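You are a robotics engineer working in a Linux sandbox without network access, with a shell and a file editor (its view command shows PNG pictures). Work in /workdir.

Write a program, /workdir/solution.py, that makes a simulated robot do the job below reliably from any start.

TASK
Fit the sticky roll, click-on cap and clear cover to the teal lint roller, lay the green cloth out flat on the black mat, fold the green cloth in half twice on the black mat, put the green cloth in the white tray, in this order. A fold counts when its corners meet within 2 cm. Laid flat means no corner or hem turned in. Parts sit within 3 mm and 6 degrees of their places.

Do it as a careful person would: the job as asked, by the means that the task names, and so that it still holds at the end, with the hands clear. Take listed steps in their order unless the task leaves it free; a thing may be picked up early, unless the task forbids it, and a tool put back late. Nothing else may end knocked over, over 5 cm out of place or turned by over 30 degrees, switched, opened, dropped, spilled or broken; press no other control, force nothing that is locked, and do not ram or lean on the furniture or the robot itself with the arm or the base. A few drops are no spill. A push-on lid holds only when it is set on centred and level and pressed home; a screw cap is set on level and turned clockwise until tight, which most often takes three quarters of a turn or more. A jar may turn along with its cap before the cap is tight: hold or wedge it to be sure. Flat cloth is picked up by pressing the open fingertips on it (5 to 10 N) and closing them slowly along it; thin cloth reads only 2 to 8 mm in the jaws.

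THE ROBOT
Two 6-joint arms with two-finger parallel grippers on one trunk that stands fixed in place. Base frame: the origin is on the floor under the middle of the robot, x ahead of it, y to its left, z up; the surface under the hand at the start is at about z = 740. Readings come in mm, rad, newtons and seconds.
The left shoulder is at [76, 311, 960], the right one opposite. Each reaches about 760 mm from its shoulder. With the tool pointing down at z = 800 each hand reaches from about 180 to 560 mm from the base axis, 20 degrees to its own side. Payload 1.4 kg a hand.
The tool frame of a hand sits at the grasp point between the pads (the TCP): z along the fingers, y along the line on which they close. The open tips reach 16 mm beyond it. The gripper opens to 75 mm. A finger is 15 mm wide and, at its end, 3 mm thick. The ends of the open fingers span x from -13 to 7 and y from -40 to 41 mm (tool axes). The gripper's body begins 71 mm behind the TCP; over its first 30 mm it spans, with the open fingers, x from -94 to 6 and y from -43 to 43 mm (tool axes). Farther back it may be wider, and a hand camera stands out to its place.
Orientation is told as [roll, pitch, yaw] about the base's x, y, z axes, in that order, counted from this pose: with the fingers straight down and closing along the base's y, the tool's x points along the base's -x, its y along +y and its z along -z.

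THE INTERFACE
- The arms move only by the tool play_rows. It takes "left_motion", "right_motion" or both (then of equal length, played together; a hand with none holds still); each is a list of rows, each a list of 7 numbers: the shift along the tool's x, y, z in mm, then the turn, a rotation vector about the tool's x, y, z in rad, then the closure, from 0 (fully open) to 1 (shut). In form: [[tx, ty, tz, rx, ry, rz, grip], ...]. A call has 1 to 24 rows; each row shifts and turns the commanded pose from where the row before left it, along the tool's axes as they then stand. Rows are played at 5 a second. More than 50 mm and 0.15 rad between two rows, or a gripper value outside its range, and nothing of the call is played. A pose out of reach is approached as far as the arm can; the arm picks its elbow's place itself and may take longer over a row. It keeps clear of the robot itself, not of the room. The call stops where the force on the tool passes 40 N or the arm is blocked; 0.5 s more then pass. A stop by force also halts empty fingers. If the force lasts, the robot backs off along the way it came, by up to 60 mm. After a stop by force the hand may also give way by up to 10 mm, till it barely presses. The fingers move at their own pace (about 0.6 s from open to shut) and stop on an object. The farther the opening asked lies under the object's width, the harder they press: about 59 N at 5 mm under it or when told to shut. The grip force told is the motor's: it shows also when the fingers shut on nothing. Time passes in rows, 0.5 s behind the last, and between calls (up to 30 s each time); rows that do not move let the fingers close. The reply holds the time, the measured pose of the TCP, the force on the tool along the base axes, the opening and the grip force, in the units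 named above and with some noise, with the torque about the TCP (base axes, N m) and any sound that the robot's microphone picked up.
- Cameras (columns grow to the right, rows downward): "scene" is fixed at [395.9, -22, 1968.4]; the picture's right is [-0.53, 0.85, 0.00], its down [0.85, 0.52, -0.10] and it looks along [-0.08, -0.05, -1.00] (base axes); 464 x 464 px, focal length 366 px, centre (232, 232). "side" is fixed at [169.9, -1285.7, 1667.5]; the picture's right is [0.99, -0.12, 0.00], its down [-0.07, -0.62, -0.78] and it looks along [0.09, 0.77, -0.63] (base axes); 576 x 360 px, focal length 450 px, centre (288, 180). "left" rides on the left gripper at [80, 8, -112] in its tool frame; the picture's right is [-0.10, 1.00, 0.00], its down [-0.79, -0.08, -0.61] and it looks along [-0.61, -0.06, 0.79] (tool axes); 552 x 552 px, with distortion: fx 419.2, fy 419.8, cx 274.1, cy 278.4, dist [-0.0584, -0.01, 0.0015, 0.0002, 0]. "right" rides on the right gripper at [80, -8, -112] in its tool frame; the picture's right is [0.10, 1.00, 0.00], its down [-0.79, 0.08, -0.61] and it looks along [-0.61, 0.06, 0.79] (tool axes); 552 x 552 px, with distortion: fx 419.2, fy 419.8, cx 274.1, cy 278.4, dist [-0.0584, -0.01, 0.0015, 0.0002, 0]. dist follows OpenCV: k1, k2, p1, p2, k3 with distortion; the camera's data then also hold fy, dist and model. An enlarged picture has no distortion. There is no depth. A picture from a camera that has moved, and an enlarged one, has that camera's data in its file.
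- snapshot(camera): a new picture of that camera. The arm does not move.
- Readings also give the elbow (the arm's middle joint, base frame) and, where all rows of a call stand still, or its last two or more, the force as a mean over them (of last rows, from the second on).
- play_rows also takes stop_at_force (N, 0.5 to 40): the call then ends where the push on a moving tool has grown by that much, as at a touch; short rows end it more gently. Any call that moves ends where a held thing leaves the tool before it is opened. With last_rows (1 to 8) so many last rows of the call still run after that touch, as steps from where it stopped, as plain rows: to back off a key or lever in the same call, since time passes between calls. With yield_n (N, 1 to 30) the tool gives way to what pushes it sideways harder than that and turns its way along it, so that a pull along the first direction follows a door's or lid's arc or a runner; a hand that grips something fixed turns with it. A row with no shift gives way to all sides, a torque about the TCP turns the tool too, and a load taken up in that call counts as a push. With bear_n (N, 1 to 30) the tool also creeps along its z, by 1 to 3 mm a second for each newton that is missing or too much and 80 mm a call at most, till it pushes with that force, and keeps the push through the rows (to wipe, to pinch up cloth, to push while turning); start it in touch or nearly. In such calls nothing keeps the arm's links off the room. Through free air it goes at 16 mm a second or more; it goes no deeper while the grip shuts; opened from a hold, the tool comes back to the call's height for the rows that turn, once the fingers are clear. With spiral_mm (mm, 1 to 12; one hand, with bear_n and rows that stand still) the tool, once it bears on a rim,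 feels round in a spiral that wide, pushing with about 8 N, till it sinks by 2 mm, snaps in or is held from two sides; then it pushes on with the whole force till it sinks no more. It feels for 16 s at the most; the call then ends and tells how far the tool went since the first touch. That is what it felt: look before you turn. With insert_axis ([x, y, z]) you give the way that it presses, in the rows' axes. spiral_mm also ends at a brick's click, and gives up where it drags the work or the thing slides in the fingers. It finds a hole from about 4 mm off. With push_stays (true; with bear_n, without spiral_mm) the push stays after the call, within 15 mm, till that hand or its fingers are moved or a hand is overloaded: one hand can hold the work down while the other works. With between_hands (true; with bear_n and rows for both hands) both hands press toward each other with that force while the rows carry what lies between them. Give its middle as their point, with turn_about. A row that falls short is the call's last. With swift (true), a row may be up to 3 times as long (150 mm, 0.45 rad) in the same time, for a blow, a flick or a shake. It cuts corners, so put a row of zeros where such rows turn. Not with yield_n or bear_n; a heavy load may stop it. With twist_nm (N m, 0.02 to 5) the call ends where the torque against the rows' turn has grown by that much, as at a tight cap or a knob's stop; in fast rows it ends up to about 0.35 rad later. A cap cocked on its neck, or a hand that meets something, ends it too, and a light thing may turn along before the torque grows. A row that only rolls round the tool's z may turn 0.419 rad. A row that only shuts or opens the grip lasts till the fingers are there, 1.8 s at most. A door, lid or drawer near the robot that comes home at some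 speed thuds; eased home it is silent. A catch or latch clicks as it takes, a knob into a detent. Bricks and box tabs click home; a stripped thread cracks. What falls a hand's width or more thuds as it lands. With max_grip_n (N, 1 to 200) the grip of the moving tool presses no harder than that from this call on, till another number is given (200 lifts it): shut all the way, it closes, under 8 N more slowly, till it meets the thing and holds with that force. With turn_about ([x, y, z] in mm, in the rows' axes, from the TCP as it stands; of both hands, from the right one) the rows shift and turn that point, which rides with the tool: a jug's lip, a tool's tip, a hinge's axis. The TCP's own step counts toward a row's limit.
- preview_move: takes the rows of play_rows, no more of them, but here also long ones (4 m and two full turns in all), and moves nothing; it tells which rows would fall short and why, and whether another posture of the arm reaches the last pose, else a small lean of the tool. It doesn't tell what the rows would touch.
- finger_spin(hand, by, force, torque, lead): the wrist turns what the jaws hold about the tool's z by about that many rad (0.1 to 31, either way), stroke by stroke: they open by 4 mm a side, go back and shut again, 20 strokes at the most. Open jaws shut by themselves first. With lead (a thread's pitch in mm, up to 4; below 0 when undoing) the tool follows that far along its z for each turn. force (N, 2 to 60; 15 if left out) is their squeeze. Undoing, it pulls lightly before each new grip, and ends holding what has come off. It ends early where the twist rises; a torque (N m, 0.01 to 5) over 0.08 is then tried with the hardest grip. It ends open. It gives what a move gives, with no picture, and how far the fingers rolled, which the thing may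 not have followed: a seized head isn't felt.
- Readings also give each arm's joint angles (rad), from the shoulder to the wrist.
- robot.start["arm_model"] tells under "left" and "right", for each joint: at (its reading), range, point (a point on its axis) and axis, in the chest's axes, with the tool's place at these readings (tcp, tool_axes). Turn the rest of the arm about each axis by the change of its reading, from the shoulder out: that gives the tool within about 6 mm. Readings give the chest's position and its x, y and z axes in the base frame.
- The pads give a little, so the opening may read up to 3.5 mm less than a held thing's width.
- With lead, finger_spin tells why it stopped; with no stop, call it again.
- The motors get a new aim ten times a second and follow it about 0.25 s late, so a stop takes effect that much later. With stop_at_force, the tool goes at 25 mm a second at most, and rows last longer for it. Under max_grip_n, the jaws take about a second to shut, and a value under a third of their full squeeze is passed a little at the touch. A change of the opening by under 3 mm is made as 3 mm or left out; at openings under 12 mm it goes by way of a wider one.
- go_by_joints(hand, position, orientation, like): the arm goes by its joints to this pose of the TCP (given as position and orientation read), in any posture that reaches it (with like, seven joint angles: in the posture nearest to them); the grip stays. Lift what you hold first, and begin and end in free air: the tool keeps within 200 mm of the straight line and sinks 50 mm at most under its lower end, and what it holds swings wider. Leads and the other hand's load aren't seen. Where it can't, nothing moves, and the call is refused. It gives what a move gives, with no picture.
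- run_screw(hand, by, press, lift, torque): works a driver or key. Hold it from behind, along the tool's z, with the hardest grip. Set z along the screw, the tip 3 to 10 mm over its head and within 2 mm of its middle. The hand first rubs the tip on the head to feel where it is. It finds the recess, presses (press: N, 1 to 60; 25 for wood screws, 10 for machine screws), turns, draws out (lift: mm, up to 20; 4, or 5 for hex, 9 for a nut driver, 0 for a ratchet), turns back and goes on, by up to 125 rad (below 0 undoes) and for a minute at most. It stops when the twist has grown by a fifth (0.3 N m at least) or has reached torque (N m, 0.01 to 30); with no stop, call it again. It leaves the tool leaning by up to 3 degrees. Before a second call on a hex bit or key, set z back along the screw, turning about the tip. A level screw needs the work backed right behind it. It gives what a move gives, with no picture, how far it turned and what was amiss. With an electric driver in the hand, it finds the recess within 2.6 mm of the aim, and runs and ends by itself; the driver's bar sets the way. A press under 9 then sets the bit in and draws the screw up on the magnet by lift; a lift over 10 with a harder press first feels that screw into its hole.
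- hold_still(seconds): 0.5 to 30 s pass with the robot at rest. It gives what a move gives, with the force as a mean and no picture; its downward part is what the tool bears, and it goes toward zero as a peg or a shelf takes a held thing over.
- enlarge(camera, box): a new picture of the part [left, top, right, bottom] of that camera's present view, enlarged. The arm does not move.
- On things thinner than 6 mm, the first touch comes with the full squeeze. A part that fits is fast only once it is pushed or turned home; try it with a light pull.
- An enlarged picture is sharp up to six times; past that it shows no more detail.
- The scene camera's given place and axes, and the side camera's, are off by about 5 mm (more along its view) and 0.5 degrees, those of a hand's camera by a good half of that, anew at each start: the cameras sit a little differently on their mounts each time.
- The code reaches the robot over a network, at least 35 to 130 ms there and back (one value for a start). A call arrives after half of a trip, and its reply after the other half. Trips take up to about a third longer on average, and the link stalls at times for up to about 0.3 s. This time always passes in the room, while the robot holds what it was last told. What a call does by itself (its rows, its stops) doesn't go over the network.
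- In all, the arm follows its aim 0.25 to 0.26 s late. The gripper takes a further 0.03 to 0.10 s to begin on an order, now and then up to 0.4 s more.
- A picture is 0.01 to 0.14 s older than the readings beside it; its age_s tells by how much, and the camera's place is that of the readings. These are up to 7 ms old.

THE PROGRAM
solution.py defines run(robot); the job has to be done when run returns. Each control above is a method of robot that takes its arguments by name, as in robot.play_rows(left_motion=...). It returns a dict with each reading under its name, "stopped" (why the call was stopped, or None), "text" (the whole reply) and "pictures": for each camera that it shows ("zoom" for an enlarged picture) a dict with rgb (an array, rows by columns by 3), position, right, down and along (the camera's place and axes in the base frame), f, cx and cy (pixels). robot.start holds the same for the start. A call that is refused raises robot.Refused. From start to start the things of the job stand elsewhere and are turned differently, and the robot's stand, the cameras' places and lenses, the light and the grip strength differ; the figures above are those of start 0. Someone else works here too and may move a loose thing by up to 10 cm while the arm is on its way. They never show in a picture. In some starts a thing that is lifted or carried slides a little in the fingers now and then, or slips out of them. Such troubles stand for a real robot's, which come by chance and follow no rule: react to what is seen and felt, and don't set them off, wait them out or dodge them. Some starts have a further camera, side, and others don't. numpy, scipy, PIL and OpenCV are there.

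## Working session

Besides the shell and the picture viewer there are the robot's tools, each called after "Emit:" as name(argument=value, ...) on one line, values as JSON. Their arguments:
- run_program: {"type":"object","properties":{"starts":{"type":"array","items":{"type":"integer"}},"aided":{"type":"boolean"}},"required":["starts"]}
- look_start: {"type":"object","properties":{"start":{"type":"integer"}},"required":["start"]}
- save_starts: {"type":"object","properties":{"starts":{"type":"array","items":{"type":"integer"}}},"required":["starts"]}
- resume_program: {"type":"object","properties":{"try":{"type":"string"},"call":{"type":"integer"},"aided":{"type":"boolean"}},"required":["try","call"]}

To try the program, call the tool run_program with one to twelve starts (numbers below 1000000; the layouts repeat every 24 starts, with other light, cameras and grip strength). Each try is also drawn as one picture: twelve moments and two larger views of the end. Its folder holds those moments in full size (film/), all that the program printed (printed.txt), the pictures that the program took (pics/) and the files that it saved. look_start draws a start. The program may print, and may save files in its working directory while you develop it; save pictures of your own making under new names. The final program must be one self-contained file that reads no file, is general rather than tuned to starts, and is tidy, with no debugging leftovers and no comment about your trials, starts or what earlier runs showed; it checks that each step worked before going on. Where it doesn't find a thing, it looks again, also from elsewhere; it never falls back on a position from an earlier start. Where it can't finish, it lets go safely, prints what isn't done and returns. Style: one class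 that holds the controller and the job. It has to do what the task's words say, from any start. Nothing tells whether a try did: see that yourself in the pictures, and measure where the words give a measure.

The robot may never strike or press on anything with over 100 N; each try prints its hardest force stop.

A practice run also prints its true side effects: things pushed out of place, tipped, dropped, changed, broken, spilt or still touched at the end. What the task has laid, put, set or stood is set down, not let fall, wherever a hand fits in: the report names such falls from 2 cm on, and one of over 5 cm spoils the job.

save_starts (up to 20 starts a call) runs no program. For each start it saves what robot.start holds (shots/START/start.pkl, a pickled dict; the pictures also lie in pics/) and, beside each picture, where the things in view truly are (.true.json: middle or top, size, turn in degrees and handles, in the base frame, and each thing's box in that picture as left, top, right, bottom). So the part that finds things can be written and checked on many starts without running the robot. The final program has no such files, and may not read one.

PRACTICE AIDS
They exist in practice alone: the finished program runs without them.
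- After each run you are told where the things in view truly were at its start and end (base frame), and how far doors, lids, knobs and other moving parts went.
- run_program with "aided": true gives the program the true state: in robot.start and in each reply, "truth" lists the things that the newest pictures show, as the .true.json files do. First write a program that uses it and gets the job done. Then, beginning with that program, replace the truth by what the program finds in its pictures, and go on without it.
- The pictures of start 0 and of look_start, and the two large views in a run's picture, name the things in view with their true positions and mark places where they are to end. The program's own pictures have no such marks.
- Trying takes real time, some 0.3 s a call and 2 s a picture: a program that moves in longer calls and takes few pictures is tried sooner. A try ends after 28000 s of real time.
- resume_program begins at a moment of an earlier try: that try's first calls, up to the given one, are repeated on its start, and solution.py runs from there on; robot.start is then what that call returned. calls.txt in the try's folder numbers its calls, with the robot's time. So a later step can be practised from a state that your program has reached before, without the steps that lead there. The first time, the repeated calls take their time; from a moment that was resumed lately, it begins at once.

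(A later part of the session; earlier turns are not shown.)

```bash
cd /workdir && cat src/a_head.py src/b_parts.py
```

```text
"""Assembles a lint roller, then spreads, folds and stows a cloth with two soft arms.

Lengths are in mm, angles in rad, poses are 4 x 4 matrices in the base frame.
"""
import itertools

import cv2
import numpy as np
from scipy import ndimage, optimize
from scipy.spatial.distance import cdist
from scipy.spatial.transform import Rotation

deg = np.radians
UP = np.array([0.0, 0.0, 1.0])
HANDS = ("left", "right")
SIDE = {"left": 1.0, "right": -1.0}
OTHER = {"left": "right", "right": "left"}

# The arms. Joint order: base, shoulder, elbow, wrist pitch, wrist yaw, roll.
TOOL_DOWN = np.diag([-1.0, 1.0, -1.0])
TOOL_AHEAD = np.array([[0.0, 0.0, 1.0], [0.0, 1.0, 0.0], [-1.0, 0.0, 0.0]])
LINKS = np.array([[20.0, 0, 0], [0, 0, 264.0], [245.0, 0, 60.0], [74.0, 0, 0]])
WRIST_TO_TCP = np.array([44.0, 0.0, 166.3])
JOINT_LOW = np.array([-2.4, -0.55, -1.10, -1.47, -1.45, -1.98])
JOINT_HIGH = np.array([2.4, 2.0, 1.40, 1.47, 1.45, 1.98])
STIFFNESS = np.array([75e3, 75e3, 75e3, 17e3, 17e3, 17e3])  # N mm per rad
FRICTION_LAG = deg([0.25, 0.72, 0.42, 0.35, 0.30, 0.32])
MOTOR_PLAY = deg([0.16, 0.05, 0.01, 0.02, 0.06, 0.04])  # the link trails the motor
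WEIGHT_PLAY = deg([0.0, 0.05, 0.0, 0.13, 0.08, 0.07])  # the link hangs on one flank of its gears
FLEX = deg([0.0, 0.05, 0.0, 0.25, 0.36, 0.0])  # per N m
OPENING = 75.0
TIP = 16.0
PINCH_FORCE, PAT_FORCE = 11.5, 8.0  # N, as asked of the motors; their friction takes a part
GENTLE_GRIP, FIRM_GRIP = 10.0, 28.0  # N
NO_LOAD = np.zeros((0, 4))

# Straight pieces of a finger's outline as its camera sees it: two ends and the way outward,
# each as (x, distance from the pad's face, z).
FINGER_EDGES = np.array([
    [[4.6, 0.4, 16.0], [4.6, 1.2, 16.0], [1, 0, 1]],
    [[4.0, 4.7, 12.0], [5.0, 7.4, -8.0], [0, 1, 0]],
    [[6.0, 10.1, -19.0], [6.0, 19.8, -42.0], [0, 1, 0]],
    [[-2.9, 0.0, 14.5], [-7.0, 0.0, 11.0], [0, -1, 0]],
    [[-15.9, 0.0, 1.0], [-37.2, 0.0, -32.0], [0, -1, 0]]])

TABLE = 740.0
MAT_SIZE = np.array([440.0, 490.0])
CLOTH_SIDE = 315.0
PINCH, INSET = 40.0, 14.0  # from which opening, and how far inside its edges, one layer is pinched
WIDE_PINCH, WIDE_INSET = 66.0, 23.0  # the same for two layers
CREASE = 4.0  # the length of cloth that a pinch takes up for good
STAGGER = 4.0  # the first fold ends so far to the right, as the inner layer comes out longer in the second
MEETING = 16.5  # corners that look farther apart are folded anew
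SPRING = 56.0  # how far beyond the fingertips a folded end of two layers comes to lie
# Distance ahead and height of the fingertips as they lay the hanging cloth down. The way is flat
# where the lower hem touches, so that the hem trails and is not tucked under.
LAYING = ((380, 335), (380, 300), (355, 290), (330, 280), (305, 270), (280, 255), (250, 230), (35, 17), (0, 5))
STROKE = ((0.0, 0.75), (0.45, 0.6), (0.7, 0.3), (0.75, 0.0))  # the way over a flap, in shares of its length
FINE = 4  # points of a joint path between two stations
SQUARE = np.array([[-1.0, -1.0], [1.0, -1.0], [1.0, 1.0], [-1.0, 1.0]])
TRAY_SIDE, TRAY_FLOOR, TRAY_RIM = 212.0, 4.0, 25.0
TABLE_LOW, TABLE_HIGH = np.array([-240.0, -560.0]), np.array([450.0, 900.0])  # from the mat's middle


class Trouble(Exception):
    """A step of the job could not be done."""


SETBACKS = (Trouble, ValueError, IndexError, cv2.error)  # the others come of pictures that make no sense


# ---------------------------------------------------------------- geometry

def unit(vectors):
    vectors = np.asarray(vectors, float)
    return vectors / np.maximum(np.linalg.norm(vectors, axis=-1, keepdims=True), 1e-9)


def turn(axis, angle):
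    """Rotation matrices about the x, y or z axis (0, 1, 2)."""
    angle = np.asarray(angle, float)
    i, j = (axis + 1) % 3, (axis + 2) % 3
    matrix = np.zeros(angle.shape + (3, 3))
    matrix[..., axis, axis] = 1.0
    matrix[..., i, i] = matrix[..., j, j] = np.cos(angle)
    matrix[..., j, i] = np.sin(angle)
    matrix[..., i, j] = -np.sin(angle)
    return matrix


def make_pose(position, rotation):
    position, rotation = np.asarray(position, float), np.asarray(rotation, float)
    pose = np.zeros(np.broadcast_shapes(position.shape[:-1], rotation.shape[:-2]) + (4, 4))
    pose[..., :3, :3], pose[..., :3, 3], pose[..., 3, 3] = rotation, position, 1.0
    return pose


def small_pose(shift_and_turn):
    return make_pose(shift_and_turn[..., :3], Rotation.from_rotvec(shift_and_turn[..., 3:]).as_matrix())


def tool_pose(position, yaw, tilt, roll=0.0):
    """The tool at a point, its fingers leaning by `tilt` from straight down toward `yaw`."""
    return make_pose(position, turn(2, yaw) @ turn(1, -np.asarray(tilt)) @ turn(0, roll) @ TOOL_DOWN)


def shifted(pose, shift):
    return make_pose(pose[..., :3, 3] + shift, pose[..., :3, :3])


def backed(pose, distance):
    """A tool pose drawn back along the fingers."""
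    return shifted(pose, -distance * pose[..., :3, 2])


def transform(pose, points):
    return np.asarray(points, float) @ np.swapaxes(pose[..., :3, :3], -1, -2) + pose[..., None, :3, 3]


def rotation_between(start, end):
    """The rotation vector from one pose to another, in the axes of the first."""
    return Rotation.from_matrix(start[:3, :3].T @ end[:3, :3]).as_rotvec()


def blend(start, end, fractions):
    """Poses on the straight way between two poses."""
    fractions = np.asarray(fractions, float)[:, None]
    turns = Rotation.from_rotvec(fractions * rotation_between(start, end)).as_matrix()
    return make_pose(start[:3, 3] + fractions * (end[:3, 3] - start[:3, 3]), start[:3, :3] @ turns)


def along_polyline(corners, fractions):
    """Points at given fractions of each side of an open polyline, with the sides' directions."""
    sides = np.diff(corners, axis=0)
    points = corners[:-1, None] + np.asarray(fractions)[None, :, None] * sides[:, None]
    return points.reshape(-1, corners.shape[1]), np.repeat(unit(sides), len(fractions), axis=0)


def resampled(path, count):
    """A path with so many points, spread evenly over those that it has."""
    places = np.linspace(0, len(path) - 1, count)
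    return np.column_stack([np.interp(places, np.arange(len(path)), column) for column in np.transpose(path)])


def robust_fit(misfits, start, rounds=4, soft=1.5):
    """Parameters that make the misfits small, outliers aside; each is expected to be 0 +- 1."""
    values, identity = np.array(start, float), np.eye(len(start))
    for _ in range(rounds):
        base = misfits(values)
        slopes = np.column_stack([(misfits(values + 1e-3 * step) - base) / 1e-3 for step in identity])
        change = np.zeros(len(values))
        for _ in range(6):
            weighted = slopes.T / (1.0 + ((base + slopes @ change) / soft) ** 2)
            change = -np.linalg.solve(weighted @ slopes + identity, weighted @ base + values)
        values = values + change
    return values


# ---------------------------------------------------------------- kinematics

def arm_base(hand):
    return np.array([60.0, 300.0 * SIDE[hand], 960.0])


def bearing(hand, place):
    """The direction in which an arm reaches for a place."""
    away = np.asarray(place)[..., :2] - arm_base(hand)[:2]
    return np.arctan2(away[..., 1], away[..., 0])


def arm_chain(hand, joints):
    """Tool pose, the places of base, shoulder, elbow, wrist pitch and wrist, and the joint axes."""
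    joints = np.asarray(joints, float)
    swing = turn(2, joints[..., 0])
    pitches = np.cumsum(joints[..., 1:4], axis=-1)
    frames = [swing] + [swing @ turn(1, pitches[..., i]) for i in range(3)]
    places = [np.broadcast_to(arm_base(hand), joints.shape[:-1] + (3,))]
    for frame, link in zip(frames, LINKS):
        places.append(places[-1] + frame @ link)
    rotation = frames[3] @ turn(2, joints[..., 4]) @ turn(0, joints[..., 5]) @ TOOL_AHEAD
    axes = [swing[..., 2]] + [swing[..., 1]] * 3 + [frames[3][..., 2], rotation[..., 2]]
    pose = make_pose(places[4] + rotation @ WRIST_TO_TCP, rotation)
    return pose, np.stack(places, axis=-2), np.stack(axes, axis=-2)


def forward(hand, joints):
    return arm_chain(hand, joints)[0]


def inverse(hand, pose):
    """Joint angles for tool poses; a pose out of reach gives a stretched elbow."""
    rotation = pose[..., :3, :3]
    wrist = pose[..., :3, 3] - rotation @ WRIST_TO_TCP - arm_base(hand)
    swing = np.arctan2(wrist[..., 1], wrist[..., 0])
    local = turn(2, -swing) @ rotation @ TOOL_AHEAD.T
    pitch = np.arctan2(-local[..., 2, 0], local[..., 0, 0])
    yaw = np.arcsin(np.clip(local[..., 1, 0], -1, 1))
    roll = np.arctan2(-local[..., 1, 2], local[..., 1, 1])
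    out = np.hypot(wrist[..., 0], wrist[..., 1]) - LINKS[0, 0] - LINKS[3, 0] * np.cos(pitch)
    high = wrist[..., 2] + LINKS[3, 0] * np.sin(pitch)
    upper, fore = np.linalg.norm(LINKS[1:3], axis=1)
    bend = np.arccos(np.clip((out ** 2 + high ** 2 - upper ** 2 - fore ** 2) / (2 * upper * fore), -1, 1))
    shoulder = np.arctan2(out, high) - np.arctan2(fore * np.sin(bend), upper + fore * np.cos(bend))
    elbow = bend - np.arctan2(LINKS[2, 0], LINKS[2, 2])
    return np.stack([swing, shoulder, elbow, pitch - shoulder - elbow, yaw, roll], axis=-1)


def jacobian(hand, joints):
    """Shift of the TCP for each radian of each joint, one row a joint."""
    pose, places, axes = arm_chain(hand, joints)
    return np.cross(axes, pose[..., None, :3, 3] - places[..., [0, 1, 2, 3, 4, 4], :])


def sag(hand, joints):
    """How far the arm's weight turns each link away from its motor."""
    pose, places, axes = arm_chain(hand, joints)
    masses = [(places[..., 1:3, :].mean(axis=-2), 1.2, 1), (places[..., 2:4, :].mean(axis=-2), 1.0, 2),
              (places[..., 4, :], 0.85, 3), (transform(pose, [[-40, 0, -90]])[..., 0, :], 0.7, 5)]
    torques = np.zeros(axes.shape[:-1])
    for centre, mass, last in masses:
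        levers = centre[..., None, :] - places[..., [0, 1, 2, 3, 4, 4], :]
        torques += np.sum(np.cross(levers, -0.00981 * mass * UP) * axes, axis=-1) * (np.arange(6) <= last)
    return FLEX * torques + WEIGHT_PLAY * np.tanh(torques / 0.05)


def base_error(hand, shift_and_turn):
    """The motion that takes an arm from its nominal place to its true one."""
    base = arm_base(hand)
    return shifted(small_pose(shift_and_turn), base) @ make_pose(-base, np.eye(3))


def hand_spheres(width):
    """The gripper with its camera as spheres (x, y, z, radius) in the tool frame."""
    spheres = [(80, 0, -114, 22), (55, 0, -117, 11), (30, 0, -119, 9), (5, 0, -121, 9),
               (-44, 0, -115, 35), (-44, 0, -150, 35), (-44, 0, -185, 35), (-86, 0, -105, 18)]
    spheres += [(x, y, -86, 15) for x in (-8, -35, -62, -82) for y in (-31, 0, 31)]
    for z, thick, xs in ((12, 4, (2, -4)), (0, 8, (2, -12)), (-15, 12, (0, -16, -30)),
                         (-32, 18, (-3, -25, -48)), (-50, 24, (-6, -30, -55, -80)),
                         (-68, 26, (-7, -35, -62, -82))):
        spheres += [(x, side * (width + thick) / 2, z, thick / 2) for x in xs for side in (-1, 1)]
    return np.array(spheres, float)


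def arm_spheres(hand, joints, in_hand):
    """Centres and radii of spheres that cover the arm and those given in the tool frame."""
    pose, places, axes = arm_chain(hand, joints)
    shoulder, elbow, pitch, wrist = (places[..., i, :] for i in range(1, 5))
    links = [(wrist + 62 * axes[..., 4, :], 42), (pitch, 42), (elbow, 52)]
    links += [(elbow + (pitch - elbow) * t, 42) for t in (0.2, 0.4, 0.6, 0.8)]
    links += [(shoulder + (elbow - shoulder) * t, 40) for t in (0.4, 0.7)]
    centres = np.concatenate([transform(pose, in_hand[:, :3]),
                              np.stack([centre for centre, _ in links], axis=-2)], axis=-2)
    return centres, np.concatenate([in_hand[:, 3], [radius for _, radius in links]])


# ---------------------------------------------------------------- pictures

def camera_pose(picture):
    axes = np.column_stack([picture["right"], picture["down"], picture["along"]])
    return make_pose(picture["position"], Rotation.from_matrix(axes).as_matrix())


def project(view, points, pose=None):
    """Pixel places of points; those behind the camera come out far off the picture."""
    pose = view["pose"] if pose is None else pose
    local = (np.asarray(points, float) - pose[:3, 3]) @ pose[:3, :3]
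    depth = local[..., 2:]
    return np.where(depth > 5.0, view["f"] * local[..., :2] / np.maximum(depth, 5.0) + view["centre"], -1e4)


def rays(view, pixels):
    flat = (np.asarray(pixels, float) - view["centre"]) / view["f"]
    return unit(np.concatenate([flat, np.ones(flat.shape[:-1] + (1,))], axis=-1) @ view["pose"][:3, :3].T)


def at_height(view, pixels, z):
    """The points at height z that are seen at these pixels."""
    origin, directions = view["pose"][:3, 3], rays(view, pixels)
    return origin + directions * (np.asarray(z)[..., None] - origin[2]) / np.minimum(directions[..., 2:], -1e-3)


def sample(image, pixels, outside=np.nan):
    return ndimage.map_coordinates(image, [pixels[..., 1] - 0.5, pixels[..., 0] - 0.5], order=1, cval=outside)


def brightness(view, blur=1.0):
    return ndimage.gaussian_filter(np.log(view["rgb"].astype(np.float32).mean(axis=2) + 8.0), blur)


def plan_image(view, low, high, z, step):
    """The picture drawn on the level plane at height z; rows run along x, columns along y."""
    xs, ys = np.arange(low[0], high[0], step), np.arange(low[1], high[1], step)
    grid = np.stack(np.broadcast_arrays(xs[:, None], ys[None, :], z), axis=-1)
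    pixels = (project(view, grid) - 0.5).astype(np.float32)
    return cv2.remap(view["rgb"], pixels[..., 0], pixels[..., 1], cv2.INTER_LINEAR)


def outward_normals(view, points, tangents, outward):
    """Pixel places of outline points, and the outline's outward normals in the picture."""
    pixels = project(view, points)
    along = unit(project(view, points + 0.2 * tangents) - pixels)
    normals = np.column_stack([-along[:, 1], along[:, 0]])
    facing = np.sum((project(view, points + 0.2 * outward) - pixels) * normals, axis=1)
    return pixels, normals * np.where(facing < 0, -1.0, 1.0)[:, None]


def rising_edges(image, pixels, normals, reach, least, share=0.0):
    """The first rise of `image` along each normal that has a share of the steepest one there.

    Returns the places of the rises and which of them were found.
    """
    steps = np.arange(-reach, reach + 0.25, 0.5)
    profile = sample(image, pixels[:, None] + steps[None, :, None] * normals[:, None])
    rise = np.nan_to_num(profile[:, 4:] - profile[:, :-4], nan=-1.0)
    columns, rows = np.arange(rise.shape[1]), np.arange(len(rise))
    first = (rise > np.maximum(least, share * rise.max(axis=1, keepdims=True))).argmax(axis=1)[:, None]
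    peak = np.where((columns >= first) & (columns < first + 10), rise, -1.0).argmax(axis=1)
    inner = np.clip(peak, 1, len(columns) - 2)
    before, top, after = (rise[rows, inner + k] for k in (-1, 0, 1))
    found = (top > least) & (peak == inner) & (before > 0) & (after > 0)
    fine = np.clip((before - after) / (2 * np.minimum(before - 2 * top + after, -1e-6)), -1, 1)
< truncated lines 322-373 >
...ES = {
    "roller": np.array([(0, 0, 0), (34, 0, 0), (34, 6, 1), (14, 14, 0), (11, 30, 0), (13, 62, 0), (27.5, 66, 0),
                        (27.5, 73, 1), (26.5, 74, 0), (17, 74, 0), (17, 171, 1), (14, 174, 1), (8, 174, 0),
                        (8, 182.3, 1), (6.8, 183.5, 0), (0, 183.5, 0)]),
    "roll": np.array([(0, 0, 0), (24, 0, 1), (24, 100, 1), (18, 100, 1), (0, 100, 0)], float),
    "cap": np.array([(0, 0, 0), (21, 0, 1), (21, 11.5, 0), (19.5, 13, 0), (0, 13, 0)]),
    "cover": np.array([(0, 0, 0), (27.5, 0, 1), (27.5, 5.5, 1), (27.5, 118.4, 1), (25.9, 120, 1), (0, 120, 0)])}
# Where each part is held: its width and the height there, and the point of the tool that goes to its axis.
GRIPS = {"roller": (34.0, 150.0, (-3, 0, 0)), "roll": (48.0, 70.0, (-3, 0, 0)),
         "cap": (42.0, 8.0, (-1, 0, 12)), "cover": (55.0, 88.0, (-3, 0, 0)),
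         "roller with roll": (16.0, 181.0, (-1, 0, 12)), "roller with cap": (42.0, 183.0, (-1, 0, 12))}
LYING = {"roller": deg(95.5), "roll": deg(90), "cap": deg(90), "cover": deg(90)}  # how far each can tip over
SEATS = {"roll": 74.0, "cap": 175.0, "cover": 74.0}  # height of each part's foot on the roller
TURNS = deg(np.arange(-180, 180, 15))
SPINS = make_pose(np.zeros(3), turn(2, TURNS))  # turns of a part about its axis, which all look alike
CIRCLE = SPINS[:, :3, 0]


def part_height(name):
    return PROFILES[name][-1, 1]


def part_radius(name):
    return PROFILES[name][:, 0].max()


def standing(place, height=0.0, yaw=0.0):
    """The pose of an upright part whose foot is so high over a place."""
    return make_pose(place + height * UP, turn(2, yaw))


def lifted(pose, height):
    """A part's pose moved along its own axis."""
    return shifted(pose, height * pose[..., :3, 2])


def midpoint(name, pose):
    return lifted(pose, part_height(name) / 2)[..., :3, 3]


def resting(name, place, tip, yaw=0.0):
    """The pose of a part that rests on a place, with its top tipped over by an angle toward `yaw`."""
    radii, heights, _ = PROFILES[name].T
    foot = -part_height(name) / 2 * np.sin(tip), 0.0, np.max(radii * abs(np.sin(tip)) - heights * np.cos(tip))
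    return standing(place, 0.0, yaw) @ make_pose(foot, turn(1, tip))


def upright(pose):
    return pose[2, 2] > 0.9


def on_end(pose):
    return abs(pose[2, 2]) > 0.9


def settled(name, pose):
    """The pose in which a part comes to rest on the table, from one that is near to it."""
    place = on_table(midpoint(name, pose))
    if abs(pose[2, 2]) > 0.4:
        return resting(name, place, np.pi * (pose[2, 2] < 0), bearing("left", place))
    return resting(name, place, LYING[name], direction(pose[:2, 2]))


def turned_over(name, pose):
    return pose @ make_pose(part_height(name) * UP, turn(0, np.pi))


def on_table(points):
    return np.insert(np.asarray(points, float)[..., :2], 2, TABLE, axis=-1)


def around(place, radius, low, high):
    """The corners of an upright box about a place, between two heights over the table."""
    return np.array([[place[0] + x, place[1] + y, TABLE + z]
                     for x in (-radius, radius) for y in (-radius, radius) for z in (low, high)])


def part_spheres(name):
    """Small spheres (x, y, z, radius) that line a part's surface."""
    radii, heights, _ = PROFILES[name].T
    levels = np.linspace(6.5, heights[-1] - 6.5, int(heights[-1] / 25) + 1)
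    angles = np.linspace(0, 2 * np.pi, 8, endpoint=False)
    return np.array([[radius * np.cos(angle), radius * np.sin(angle), z, 6.5]
                     for z, radius in zip(levels, np.interp(levels, heights, radii) - 5.0) for angle in angles])


def body_outline(profile, eye):
    """Points and tangents of the edges of a round body that face an eye, in the body's frame."""
    radii, heights, shows = profile.T
    widening, rise = np.diff(radii), np.diff(heights)
    distance, facing = np.hypot(eye[0], eye[1]), np.arctan2(eye[1], eye[0])
    points, tangents = [], []
    for i in range(1, len(profile) - 1):
        angles = np.linspace(-np.pi, np.pi, int(2.5 * radii[i]), endpoint=False)
        below, above = (rise[k] * (distance * np.cos(angles) - radii[i]) > widening[k] * (eye[2] - heights[i])
                        for k in (i - 1, i))
        angles = angles[(below != above) | (below & (shows[i] > 0))] + facing
        flat = np.column_stack([np.cos(angles), np.sin(angles), 0 * angles])
        points.append(radii[i] * flat + heights[i] * UP)
        tangents.append(np.cross(UP, flat))
        if rise[i] > 5.0 and widening[i] == 0 and distance > radii[i]:
            levels = np.arange(heights[i] + 1.5, heights[i + 1], 2.5)
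            for angle in facing + np.arccos(radii[i] / distance) * np.array([-1, 1]):
                points.append(radii[i] * np.array([np.cos(angle), np.sin(angle), 0]) + np.outer(levels, UP))
                tangents.append(np.tile(UP, (len(levels), 1)))
    return np.vstack(points), np.vstack(tangents)


def hidden(points, eye, name, pose):
    """Which points a part hides from an eye."""
    lengths = np.arange(3.0, 220.0, 3.0)[:, None, None]
    probes = transform(np.linalg.inv(pose), points + lengths * unit(eye - points))
    radii = np.interp(probes[..., 2], PROFILES[name][:, 1], PROFILES[name][:, 0], left=0, right=0)
    return np.any(np.hypot(probes[..., 0], probes[..., 1]) < radii - 0.3, axis=0)


def seen_outline(view, group, pose, blockers=()):
    """The visible edges of parts stacked as [(name, height)], in the frame of the group."""
    eye = transform(np.linalg.inv(pose), [view["pose"][:3, 3]])[0]
    solids = [(name, make_pose(height * UP, np.eye(3))) for name, height in group]
    outlines = [body_outline(PROFILES[name], eye - height * UP) for name, height in group]
    points = np.vstack([outline[0] + height * UP for outline, (_, height) in zip(outlines, group)])
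    tangents = np.vstack([outline[1] for outline in outlines])
    seen = in_sight(view["mask"], project(view, transform(pose, points)), 8)
    for name, place in solids + [(name, np.linalg.inv(pose) @ place) for name, place in blockers]:
        if name != "cover":
            seen &= ~hidden(points, eye, name, place)
    return points[seen], tangents[seen]


def edge_normals(view, pose, points, tangents):
    return outward_normals(view, transform(pose, points), tangents @ pose[:3, :3].T, np.zeros(3))


def lookup(image, pixels):
    pixels = (pixels - 0.5).astype(np.float32)
    return cv2.remap(image, pixels[..., 0], pixels[..., 1], cv2.INTER_LINEAR, borderMode=cv2.BORDER_REPLICATE)


def edge_field(image, blur):
    """For each pixel how clearly an edge runs through it, as cosine and sine of twice its direction."""
    smooth = np.log(cv2.GaussianBlur(image.astype(np.float32), (0, 0), 1.3) + 12.0)
    down, across = np.gradient(smooth, axis=(0, 1))
    strength = np.sum(across ** 2 + down ** 2, axis=2, keepdims=True) + 0.012 ** 2
    field = np.dstack([np.sum(across ** 2 - down ** 2, axis=2), np.sum(2 * across * down, axis=2)]) / strength
    return cv2.GaussianBlur(field, (0, 0), blur)


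def best_match(view, outline, pose, candidates, blur):
    """Of several poses near a given one, that whose outline follows the picture's edges best."""
    points, tangents = (part[::max(1, len(part) // 120)] for part in outline)
    x, y = edge_normals(view, pose, points, tangents)[1].T
    field = lookup(edge_field(view["rgb"], blur), project(view, transform(candidates, points)))
    return candidates[np.sum(field * np.column_stack([x * x - y * y, 2 * x * y]), axis=(1, 2)).argmax()]


def nearest_edges(image, pixels, normals, reach):
    """The clear change of colour that is nearest to each pixel along its normal, and whether there is one."""
    steps = np.arange(-reach - 1.5, reach + 1.75, 0.5)
    sideways = normals[:, None, ::-1] * [1, -1]
    profile = np.mean([lookup(image, pixels[:, None] + steps[:, None] * normals[:, None] + offset * sideways)
                       for offset in (-2, 0, 2)], axis=0)
    slope = np.linalg.norm(profile[:, 4:] - profile[:, :-4], axis=2) / (profile.mean(axis=(1, 2))[:, None] + 20.0)
    before, top, after = slope[:, :-2], slope[:, 1:-1], slope[:, 2:]
    worth = np.where((top >= before) & (top > after), top / (top + 0.15) * np.exp(-(steps[3:-3] / reach) ** 2), 0.0)
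    at = np.arange(len(pixels)), worth.argmax(axis=1)
    fine = (before[at] - after[at]) / (2 * np.minimum(before[at] - 2 * top[at] + after[at], -1e-9))
    return pixels + (steps[3:-3][at[1]] + 0.5 * fine)[:, None] * normals, (worth[at] > 0) & (top[at] > 0.03)


def fit_body(view, group, pose, spread, search=(), pivot=0.0, blockers=()):
    """The pose of stacked parts that fits the picture's edges, and the share of their outline that is found.

    `spread` tells how far the given pose may be off in each shift and turn about a point of the axis,
    and how far the body may be squeezed along its y; `search` lists (index into these, values) to try first.
    """
    lift = standing(np.zeros(3), pivot)
    outline = seen_outline(view, group, pose, blockers)
    if len(outline[0]) < 25:
        return pose, 0.0
    scale = view["f"] / np.linalg.norm(transform(pose, outline[0]).mean(axis=0) - view["pose"][:3, 3])
    if search:
        grids = np.meshgrid(*[values for _, values in search])
        changes = np.zeros((grids[0].size, 6))
        changes[:, [index for index, _ in search]] = np.column_stack([grid.ravel() for grid in grids])
        candidates = pose @ lift @ small_pose(changes) @ np.linalg.inv(lift)
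        pose = best_match(view, outline, pose, candidates, max(1.0, 0.5 * scale))
    image, start, scaled = cv2.GaussianBlur(view["rgb"].astype(np.float32), (0, 0), 0.8), pose @ lift, np.zeros(7)

    def moved(values):
        squeeze = np.diag(1.0 + values[6] * spread[6] * np.array([1, -1, 0, 0]))
        return start @ small_pose((values * spread)[:6]) @ squeeze @ np.linalg.inv(lift)

    def misfits(values):
        return np.sum((project(view, transform(moved(values), points)) - places) * normals, axis=1) * found

    for reach in (2.0, 1.2, 0.8):
        points, tangents = seen_outline(view, group, moved(scaled), blockers)
        if len(points) < 25:
            return pose, 0.0
        pixels, normals = edge_normals(view, moved(scaled), points, tangents)
        places, found = nearest_edges(image, pixels, normals, max(3, round(reach * scale)))
        noise, weight = max(1.0, 0.6 * reach * scale), np.sqrt(min(1.0, 60 / len(points)))
        scaled = robust_fit(lambda values: weight * misfits(values) / noise, scaled, rounds=2, soft=0.6 * weight)
    return moved(np.append(scaled[:6], 0.0)), np.mean(found & (np.abs(misfits(scaled)) < max(0.8, 0.4 * scale)))


# ---------------------------------------------------------------- finding things

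# Colours as the logarithms of red and of blue over green, with how far each may be off.
TINTS = {"roller": (-0.7, 0.03, 0.4), "roll": (0.035, -0.055, 0.28), "cap": (0.6, -0.7, 0.3),
         "cover": (-0.05, 0.0, 0.15), "cloth": (-0.5, -0.65, 0.4)}


def chroma(image):
    logs = np.log(cv2.GaussianBlur(image.astype(np.float32), (0, 0), 1.0) + 6.0)
    return logs[..., [0, 2]] - logs[..., 1:2]


def tinted(image, cast, name):
    """Which pixels have about the colour of a thing."""
    return np.linalg.norm(chroma(image) - cast - TINTS[name][:2], axis=2) < TINTS[name][2]


def likeness(image, cast, name):
    """How far each pixel's colour goes from grey toward that of a thing, from 0 to 1."""
    tint = np.array(TINTS[name][:2])
    return np.clip((chroma(image) - cast) @ tint / (tint @ tint), 0.0, 1.0) * tinted(image, cast, name)


def silhouette(view, group, pose, z, low, step, size):
    """Stacked parts as they show in a square plan image at height z."""
    mask = np.zeros((size, size), np.uint8)
    for name, foot in group:
        rings = PROFILES[name][:, :1, None] * CIRCLE + (foot + PROFILES[name][:, 1:2, None]) * UP
        flat = (at_height(view, project(view, transform(pose, rings)), z)[..., :2] - low) / step
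        for band in np.concatenate([flat[:-1], flat[1:]], axis=1):
            cv2.fillConvexPoly(mask, cv2.convexHull(np.int32(16 * band[:, ::-1].clip(-size, 2 * size))), 1, shift=4)
    return mask


def colour_match(view, group, poses, reach):
    """Of several poses that whose silhouette stands out most by its colour, when shifted a little; and how much."""
    name, step, half = group[0][0], 3.0, 45
    middle = midpoint(name, poses[0])
    low, steps = middle[:2] - step * half, int(reach / step)
    plan = plan_image(view, low - step * steps, middle[:2] + step * (half + steps + 0.5), middle[2], step)
    like = np.float32(np.max([likeness(plan, view["cast"], part) for part, _ in group], axis=0))
    best = -1.0, poses[0]
    for pose in poses:
        mask = silhouette(view, group, pose, middle[2], low, step, 2 * half + 1)
        fringe = cv2.dilate(mask, np.ones((7, 7))) - mask
        scores = cv2.matchTemplate(like, np.float32(mask / (mask.sum() + 1) - fringe / (fringe.sum() + 1)), cv2.TM_CCORR)
        if scores.max() > best[0]:
            shift = np.subtract(np.unravel_index(scores.argmax(), scores.shape), steps)
            best = scores.max(), shifted(pose, np.append(step * shift, 0.0))
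    return best


def spot(view, group, low, high):
    """Likely poses of a part with their merits: upright and lying, at the clearest patches of its colour."""
    name, step = group[0][0], 3.0
    like = likeness(plan_image(view, low, high, TABLE + 20.0, step), view["cast"], name)
    patches = cv2.GaussianBlur(like, (0, 0), 4.0) - cv2.GaussianBlur(like, (0, 0), 12.0)
    peaks = np.argwhere((patches == ndimage.maximum_filter(patches, 25)) & (patches > 0.12))
    pixels = project(view, on_table(low + step * peaks[np.argsort(-patches[tuple(peaks.T)])[:6]]) + 20.0 * UP)
    guesses = []
    for pixel, (tip, yaws) in itertools.product(pixels, ((0.0, np.zeros(1)), (LYING[name], deg(np.arange(0, 360, 10))))):
        place = at_height(view, pixel, midpoint(name, resting(name, TABLE * UP, tip))[2])
        guesses.append(colour_match(view, group, resting(name, on_table(place), tip, yaws), 54.0))
    return sorted((guess for guess in guesses if guess[0] > 0.25), key=lambda guess: -guess[0])[:4]


def in_full_view(view, name, pose):
    """Whether a picture shows a part whole, with some room about it."""
    ends = transform(pose, [[0.0, 0.0, 0.0], part_height(name) * UP])
    return in_sight(view["mask"], project(view, ends[:, None] + (part_radius(name) + 8.0) * CIRCLE), 0).mean() > 0.95


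def hollow_shows(view, pose):
    """Whether the open side of the cap faces the camera."""
    facing = unit(view["pose"][:3, 3] - pose[:3, 3]) @ pose[:3, 2]
    face = lifted(pose, part_height("cap") * (facing > 0))
    middle, ring = (sample(brightness(view), project(view, transform(face, radius * CIRCLE))).mean() for radius in (4.0, 15.0))
    return middle < ring - 0.2
```

```bash
cd /workdir && cp solution.py dev/final_v2.py && sed -n 318,380p solution.py; cat src/b_shape.py
```

```text
    inner = np.clip(peak, 1, len(columns) - 2)
    before, top, after = (rise[rows, inner + k] for k in (-1, 0, 1))
    found = (top > least) & (peak == inner) & (before > 0) & (after > 0)
    fine = np.clip((before - after) / (2 * np.minimum(before - 2 * top + after, -1e-6)), -1, 1)
    return pixels + (steps[inner + 2] + 0.5 * fine)[:, None] * normals, found


def finger_outline(width):
    """Points on the outline of both fingers in the tool frame, with tangents and outward ways."""
    parts = []
    for mirror in ([1, -1, 1], [1, 1, 1]):
        for edge in FINGER_EDGES:
            points, tangents = along_polyline((edge[:2] + [0, width / 2, 0]) * mirror, np.linspace(0, 1, 4))
            parts.append((points, tangents, np.tile(edge[2] * mirror, (len(points), 1))))
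    return [np.concatenate(column) for column in zip(*parts)]


def mat_outline(mat, count=40):
    """Points on the edge of a mat given as (x, y, yaw), with tangents and outward ways."""
    square = np.array([[-1, -1, 0], [1, -1, 0], [1, 1, 0], [-1, 1, 0], [-1, -1, 0]]) * np.append(MAT_SIZE / 2, 0)
    corners = square @ turn(2, mat[2]).T + [mat[0], mat[1], TABLE]
    points, tangents = along_polyline(corners, np.linspace(0.02, 0.98, count))
    return points, tangents, np.cross(tangents, UP)


def gripper_mask(view, width):
    """The pixels of a hand camera's picture that its own gripper may cover."""
    mask = np.zeros(view["rgb"].shape[:2], np.uint8)
    finger = np.array([[8, -2, 19], [8, 7, 19], [-13, -2, 11], [8, 11, -12], [-50, -2, -45],
                       [8, -2, -72], [8, 28, -50], [8, 28, -75]]) + [0, width / 2, 0]
    body = np.array([[x, y, z] for x in (-60, 8) for y in (-70, 70) for z in (-63, -105)])
    for solid in (finger, finger * [1, -1, 1], body):
        outline = cv2.convexHull(project(view, solid, view["mount"]).astype(np.int32))
        cv2.fillConvexPoly(mask, outline, 1)
    return mask


def in_sight(mask, pixels, border=4):
    """Which pixels lie in the picture and off the mask."""
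    height, width = mask.shape
    inside = np.all((pixels > border) & (pixels < [width - border, height - border]), axis=-1)
    index = np.where(inside[..., None], pixels, 0).astype(int)
    return inside & (mask[index[..., 1], index[..., 0]] == 0)


def blobs(mask, least):
    """The connected patches of a mask that have at least so many pixels, largest first."""
    _, labels, stats, _ = cv2.connectedComponentsWithStats(mask.astype(np.uint8))
    order = np.argsort(-stats[1:, cv2.CC_STAT_AREA]) + 1
    return [labels == label for label in order if stats[label, cv2.CC_STAT_AREA] >= least]


# ---------------------------------------------------------------- round parts

# Profiles from foot to top as (radius, height, whether the ring there shows as an edge).
PROFILES = {
    "roller": np.array([(0, 0, 0), (34, 0, 0), (34, 6, 1), (14, 14, 0), (11, 30, 0), (13, 62, 0), (27.5, 66, 0),
                        (27.5, 73, 1), (26.5, 74, 0), (17, 74, 0), (17, 171, 1), (14, 174, 1), (8, 174, 0),
                        (8, 182.3, 1), (6.8, 183.5, 0), (0, 183.5, 0)]),
    "roll": np.array([(0, 0, 0), (24, 0, 1), (24, 100, 1), (18, 100, 1), (0, 100, 0)], float),
    "cap": np.array([(0, 0, 0), (21, 0, 1), (21, 11.5, 0), (19.5, 13, 0), (0, 13, 0)]),
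    "cover": np.array([(0, 0, 0), (27.5, 0, 1), (27.5, 5.5, 1), (27.5, 118.4, 1), (25.9, 120, 1), (0, 120, 0)])}
# Where each part is held: its width and the height there, and the point of the tool that goes to its axis.


# ---------------------------------------------------------------- the cloth's outline

def cloth_outline(view, low, high, step=1.5):
    """The outline of the cloth on the table, counterclockwise with a point each mm, or None."""
    plan = plan_image(view, low, high, TABLE + 2.0, step)
    core = tinted(plan, view["cast"], "cloth")
    if core.sum() * step ** 2 < 2000.0:
        return None
    balanced = cv2.GaussianBlur(plan.astype(np.float32), (0, 0), 0.7) / np.exp(np.insert(view["cast"], 1, 0.0))
    green = balanced[..., 1] - balanced[..., [0, 2]].max(axis=2)
    patch = blobs(ndimage.binary_dilation(core, iterations=3) & (green > 0.4 * np.median(green[core])), 1)[0]
    contour = cv2.findContours(patch.astype(np.uint8), cv2.RETR_EXTERNAL, cv2.CHAIN_APPROX_NONE)[0][0][:, 0, ::-1]
    points = ndimage.gaussian_filter1d(low + step * contour, 1.5, axis=0, mode="wrap")
    points = np.vstack([points, points[0]])[::1 if area(points) > 0 else -1]
    way = np.append(0.0, np.cumsum(np.linalg.norm(np.diff(points, axis=0), axis=1)))
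    return np.column_stack([np.interp(np.arange(way[-1]), way, column) for column in points.T])


def cross(a, b):
    return a[..., 0] * b[..., 1] - a[..., 1] * b[..., 0]


def area(outline):
    return cross(outline, np.roll(outline, -1, axis=0)).sum() / 2


def direction(vectors):
    return np.arctan2(vectors[..., 1], vectors[..., 0])


def wrapped(angles):
    return (angles + np.pi) % (2 * np.pi) - np.pi


def bends(outline, near, far):
    """By how much the outline turns left at each point, judged by the stretches before and after it."""
    before = np.roll(outline, near, axis=0) - np.roll(outline, far, axis=0)
    after = np.roll(outline, -far, axis=0) - np.roll(outline, -near, axis=0)
    return wrapped(direction(after) - direction(before))


def sharp_points(outline, least):
    """Indices of the points at which the outline turns left sharply, by at least so much."""
    bend = bends(outline, 0, 12)
    return np.flatnonzero((bend == ndimage.maximum_filter1d(bend, 25, mode="wrap")) & (bend > least))


def straight_run(outline, index, sense):
    """How far the outline goes on from a corner, forward (1) or backward (-1), till it bends off."""
    points = outline[(index + sense * np.arange(430)) % len(outline)]
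    headings = direction(points[12:] - points[:-12])
    for length in range(20, 400):
        if (abs(wrapped(headings[length] - headings[length - 14])) > deg(25)
                or abs(wrapped(headings[length] - direction(points[40] - points[4]))) > deg(35)):
            return length + 4
    return 400


def squareness(outline):
    """How much each point of the outline looks like a corner of the cloth lying flat, from 0 to 1."""
    close, wide = bends(outline, 3, 15) - deg(88), bends(outline, 4, 45) - deg(90)
    return np.exp(-(close / deg(25)) ** 2 - (wide / deg(30)) ** 2)


def inside(outline, index, depth):
    """The point that lies so far inside the outline at a corner or on an edge."""
    before, here, after = outline[(index + np.array([-35, 0, 35])) % len(outline)]
    tangents = unit([here - before, after - here])
    normals = tangents[:, ::-1] * [-1, 1]
    return here + depth * normals.sum(axis=0) / max(1.0 + normals[0] @ normals[1], 0.6)


def edge_grips(outline):
    """Pairs of points on straight stretches that begin at a square corner, as (merit, first, second).

    The points go counterclockwise. Two corners that lie a side of the cloth apart have a merit over 1.
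    """
    square, sharp, grips = squareness(outline), sharp_points(outline, deg(45)), []
    for first, second in itertools.permutations(sharp, 2):
        chord = np.linalg.norm(outline[second] - outline[first])
        if abs(chord - CLOTH_SIDE) < 22.0 and (second - first) % len(outline) < 1.06 * chord:
            merit = 2.0 * np.sqrt(square[first] * square[second]) * np.exp(-((chord - CLOTH_SIDE) / 25.0) ** 2)
            grips.append((merit, inside(outline, first, INSET), inside(outline, second, INSET)))
    for corner, sense in itertools.product(sharp, (1, -1)):
        straight = straight_run(outline, corner, sense)
        for run in np.unique(np.minimum(straight, [215, 280])) if straight > 135 else ():
            points = [inside(outline, corner, INSET), inside(outline, corner + sense * (run - 36), INSET)]
            grips.append((square[corner] * run / 320, *points[::sense]))
    return grips


def parallax(view, points, height):
    """The way from where points appear on the table to where they are, if they lie so high over it."""
    eye = view["pose"][:3, 3]
    return (eye[:2] - points) * height / (eye[2] - TABLE)


def quadrangle(outline, view, heights=(0.0, 0.0, 0.0, 0.0)):
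    """The corners (near left, near right, far right, far left) of four straight sides fitted to an outline.

    `heights` tells how high over the table the near, right, far and left side are seen.
    Also returns by how much the outline strays from the sides or misses a corner.
    """
    box = cv2.boxPoints(cv2.minAreaRect(outline.astype(np.float32))).astype(float)
    box = box[np.argsort((direction(box - box.mean(axis=0)) - np.pi / 2) % (2 * np.pi))]
    ends = [np.argmax(outline @ (corner - box.mean(axis=0))) for corner in box]
    middles, normals, lowered, stray = [], [], [], 0.0
    for start, end, height in zip(ends, np.roll(ends, -1), heights):
        side = outline[(start + np.arange((end - start) % len(outline) + 1)) % len(outline)]
        side = side + parallax(view, side, height)
        inner = side[len(side) // 20:len(side) - len(side) // 20]
        middles.append(inner.mean(axis=0))
        normals.append(np.linalg.eigh((inner - middles[-1]).T @ (inner - middles[-1]))[1][:, 0])
        stray = max(stray, np.abs((inner - middles[-1]) @ normals[-1]).max())
        lowered.append(side)
    offsets, lowered = np.sum(np.multiply(middles, normals), axis=1), np.vstack(lowered)
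    corners = np.array([np.linalg.lstsq([normals[i - 1], normals[i]], offsets[[i - 1, i]], rcond=None)[0] for i in range(4)])
    return corners, max(stray, np.linalg.norm(lowered[:, None] - corners, axis=2).min(axis=0).max())


def side_lengths(corners):
    return np.linalg.norm(np.roll(corners, -1, axis=0) - corners, axis=1)


def cloth_axes(corners):
    """The ways ahead and to the left along the sides of a quadrangle."""
    return unit([corners[2] + corners[3] - corners[0] - corners[1], corners[0] + corners[3] - corners[1] - corners[2]])


def find_tray(view, low, high, step, shine):
    """Place and turn (x, y, yaw) of the tray, or None: a square of edges along a thin bright rim.

    `shine` is the weight of the rim, which shows well only in an enlarged picture.
    """
    plan = plan_image(view, low, high, TABLE + TRAY_RIM, step)
    field, grey = edge_field(plan, 1.5), np.log(plan.astype(np.float32).mean(axis=2) + 12.0)
    bright = np.tanh((cv2.GaussianBlur(grey, (0, 0), 1.0 / step) - cv2.medianBlur(grey, 5)) / 0.04)
    grid, best = np.moveaxis(np.mgrid[-144:145:step, -144:145:step], 0, -1), (0.45 - 0.35 * shine, None)
    for yaw in deg(np.arange(-44, 46, 2)):
        scores = []
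        for facing in yaw + np.arange(4) * np.pi / 2:
            across, along = np.moveaxis(grid @ turn(2, facing)[:2, :2], -1, 0)
            rim = np.exp(-((across - TRAY_SIDE / 2) / (1.25 * step)) ** 2) * (np.abs(along) < 0.42 * TRAY_SIDE)
            signs = shine * bright + (1.0 - shine) * field @ [-np.cos(2 * facing), np.sin(2 * facing)]
            scores.append(cv2.filter2D(np.float32(signs), -1, np.float32(rim / rim.sum()), borderType=cv2.BORDER_CONSTANT))
        score = (np.mean(scores, axis=0) + np.min(scores, axis=0)) / 2
        if score.max() > best[0]:
            best = score.max(), np.append(low + step * np.array(np.unravel_index(score.argmax(), score.shape)), yaw)
    return best[1]


def fold_arc(start, end, rise, last_height):
    """The way of the fingertips that turn a half of the cloth over from one point to another."""
    shares = np.array([0.0, 0.0, 0.3, 0.55, 0.85, 1.0])
    heights = np.array([0.0, 0.0, 0.33, 0.38, 0.2, 0.0]) * rise * np.linalg.norm(end - start)
    heights += TABLE + np.array([2.0, 20.0, 2.0, 2.0, 2.0, last_height])
    return np.column_stack([start + np.outer(shares, end - start), heights, shares])


def tip_pose(tips, rotation):
    """The tool with the middle between its fingertips at a point."""
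    return make_pose(tips - rotation @ [1.5, 0.0, TIP], rotation)


def fingertips(pose):
    return transform(pose, [[1.5, 0.0, TIP]])[..., 0, :]


def hem_depth(view, outline, corner, along, inward):
    """How far inward of a corner the top layer ends: its hem is the innermost sharp line, or else the outline."""
    lengths, depths, slopes = np.arange(12.0, 42.0), np.arange(-14.0, 70.0, 0.5), np.linspace(-0.45, 0.45, 19)
    local = (outline - corner) @ np.array([along, inward]).T
    border = np.array([local[np.abs(local[:, 0] - length) < 1.0, 1].min(initial=40.0) for length in lengths])
    across = np.maximum(depths[:, None] + slopes[:, None, None] * (lengths - lengths[0]), border + 3.5)
    points = corner + lengths[:, None] * along + across[..., None] * inward
    profiles = sample(brightness(view, 0.0), project(view, np.insert(points, 2, TABLE + 2.0, axis=-1)), 0.0).mean(axis=2)
    fine, broad = (ndimage.gaussian_filter1d(profiles, width, order=1) for width in (1.3, 5.0))
    lines = np.abs(fine - broad).max(axis=0)
    peaks = (lines == ndimage.maximum_filter1d(lines, 13)) & (lines > 3.0 * np.median(lines[depths > 20.0]))
    return (depths[peaks][-1] if peaks.any() else border[0]) + parallax(view, corner, 5.0) @ inward


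def corner_spread(view, outline, corner, ways):
    """How far apart the layers' corners lie at a corner of the folded cloth, whose sides run these two ways."""
    near = outline[np.argsort(np.linalg.norm(outline - corner, axis=1))[:90]]
    steps = near[np.argmin(near @ (ways + 0.45 * ways[::-1]).T, axis=0)]
    top = corner + sum(hem_depth(view, outline, corner, along, inward) * inward for along, inward in (ways, ways[::-1]))
    return max(np.linalg.norm(a - b) for a, b in itertools.combinations([*steps, top], 2))
```

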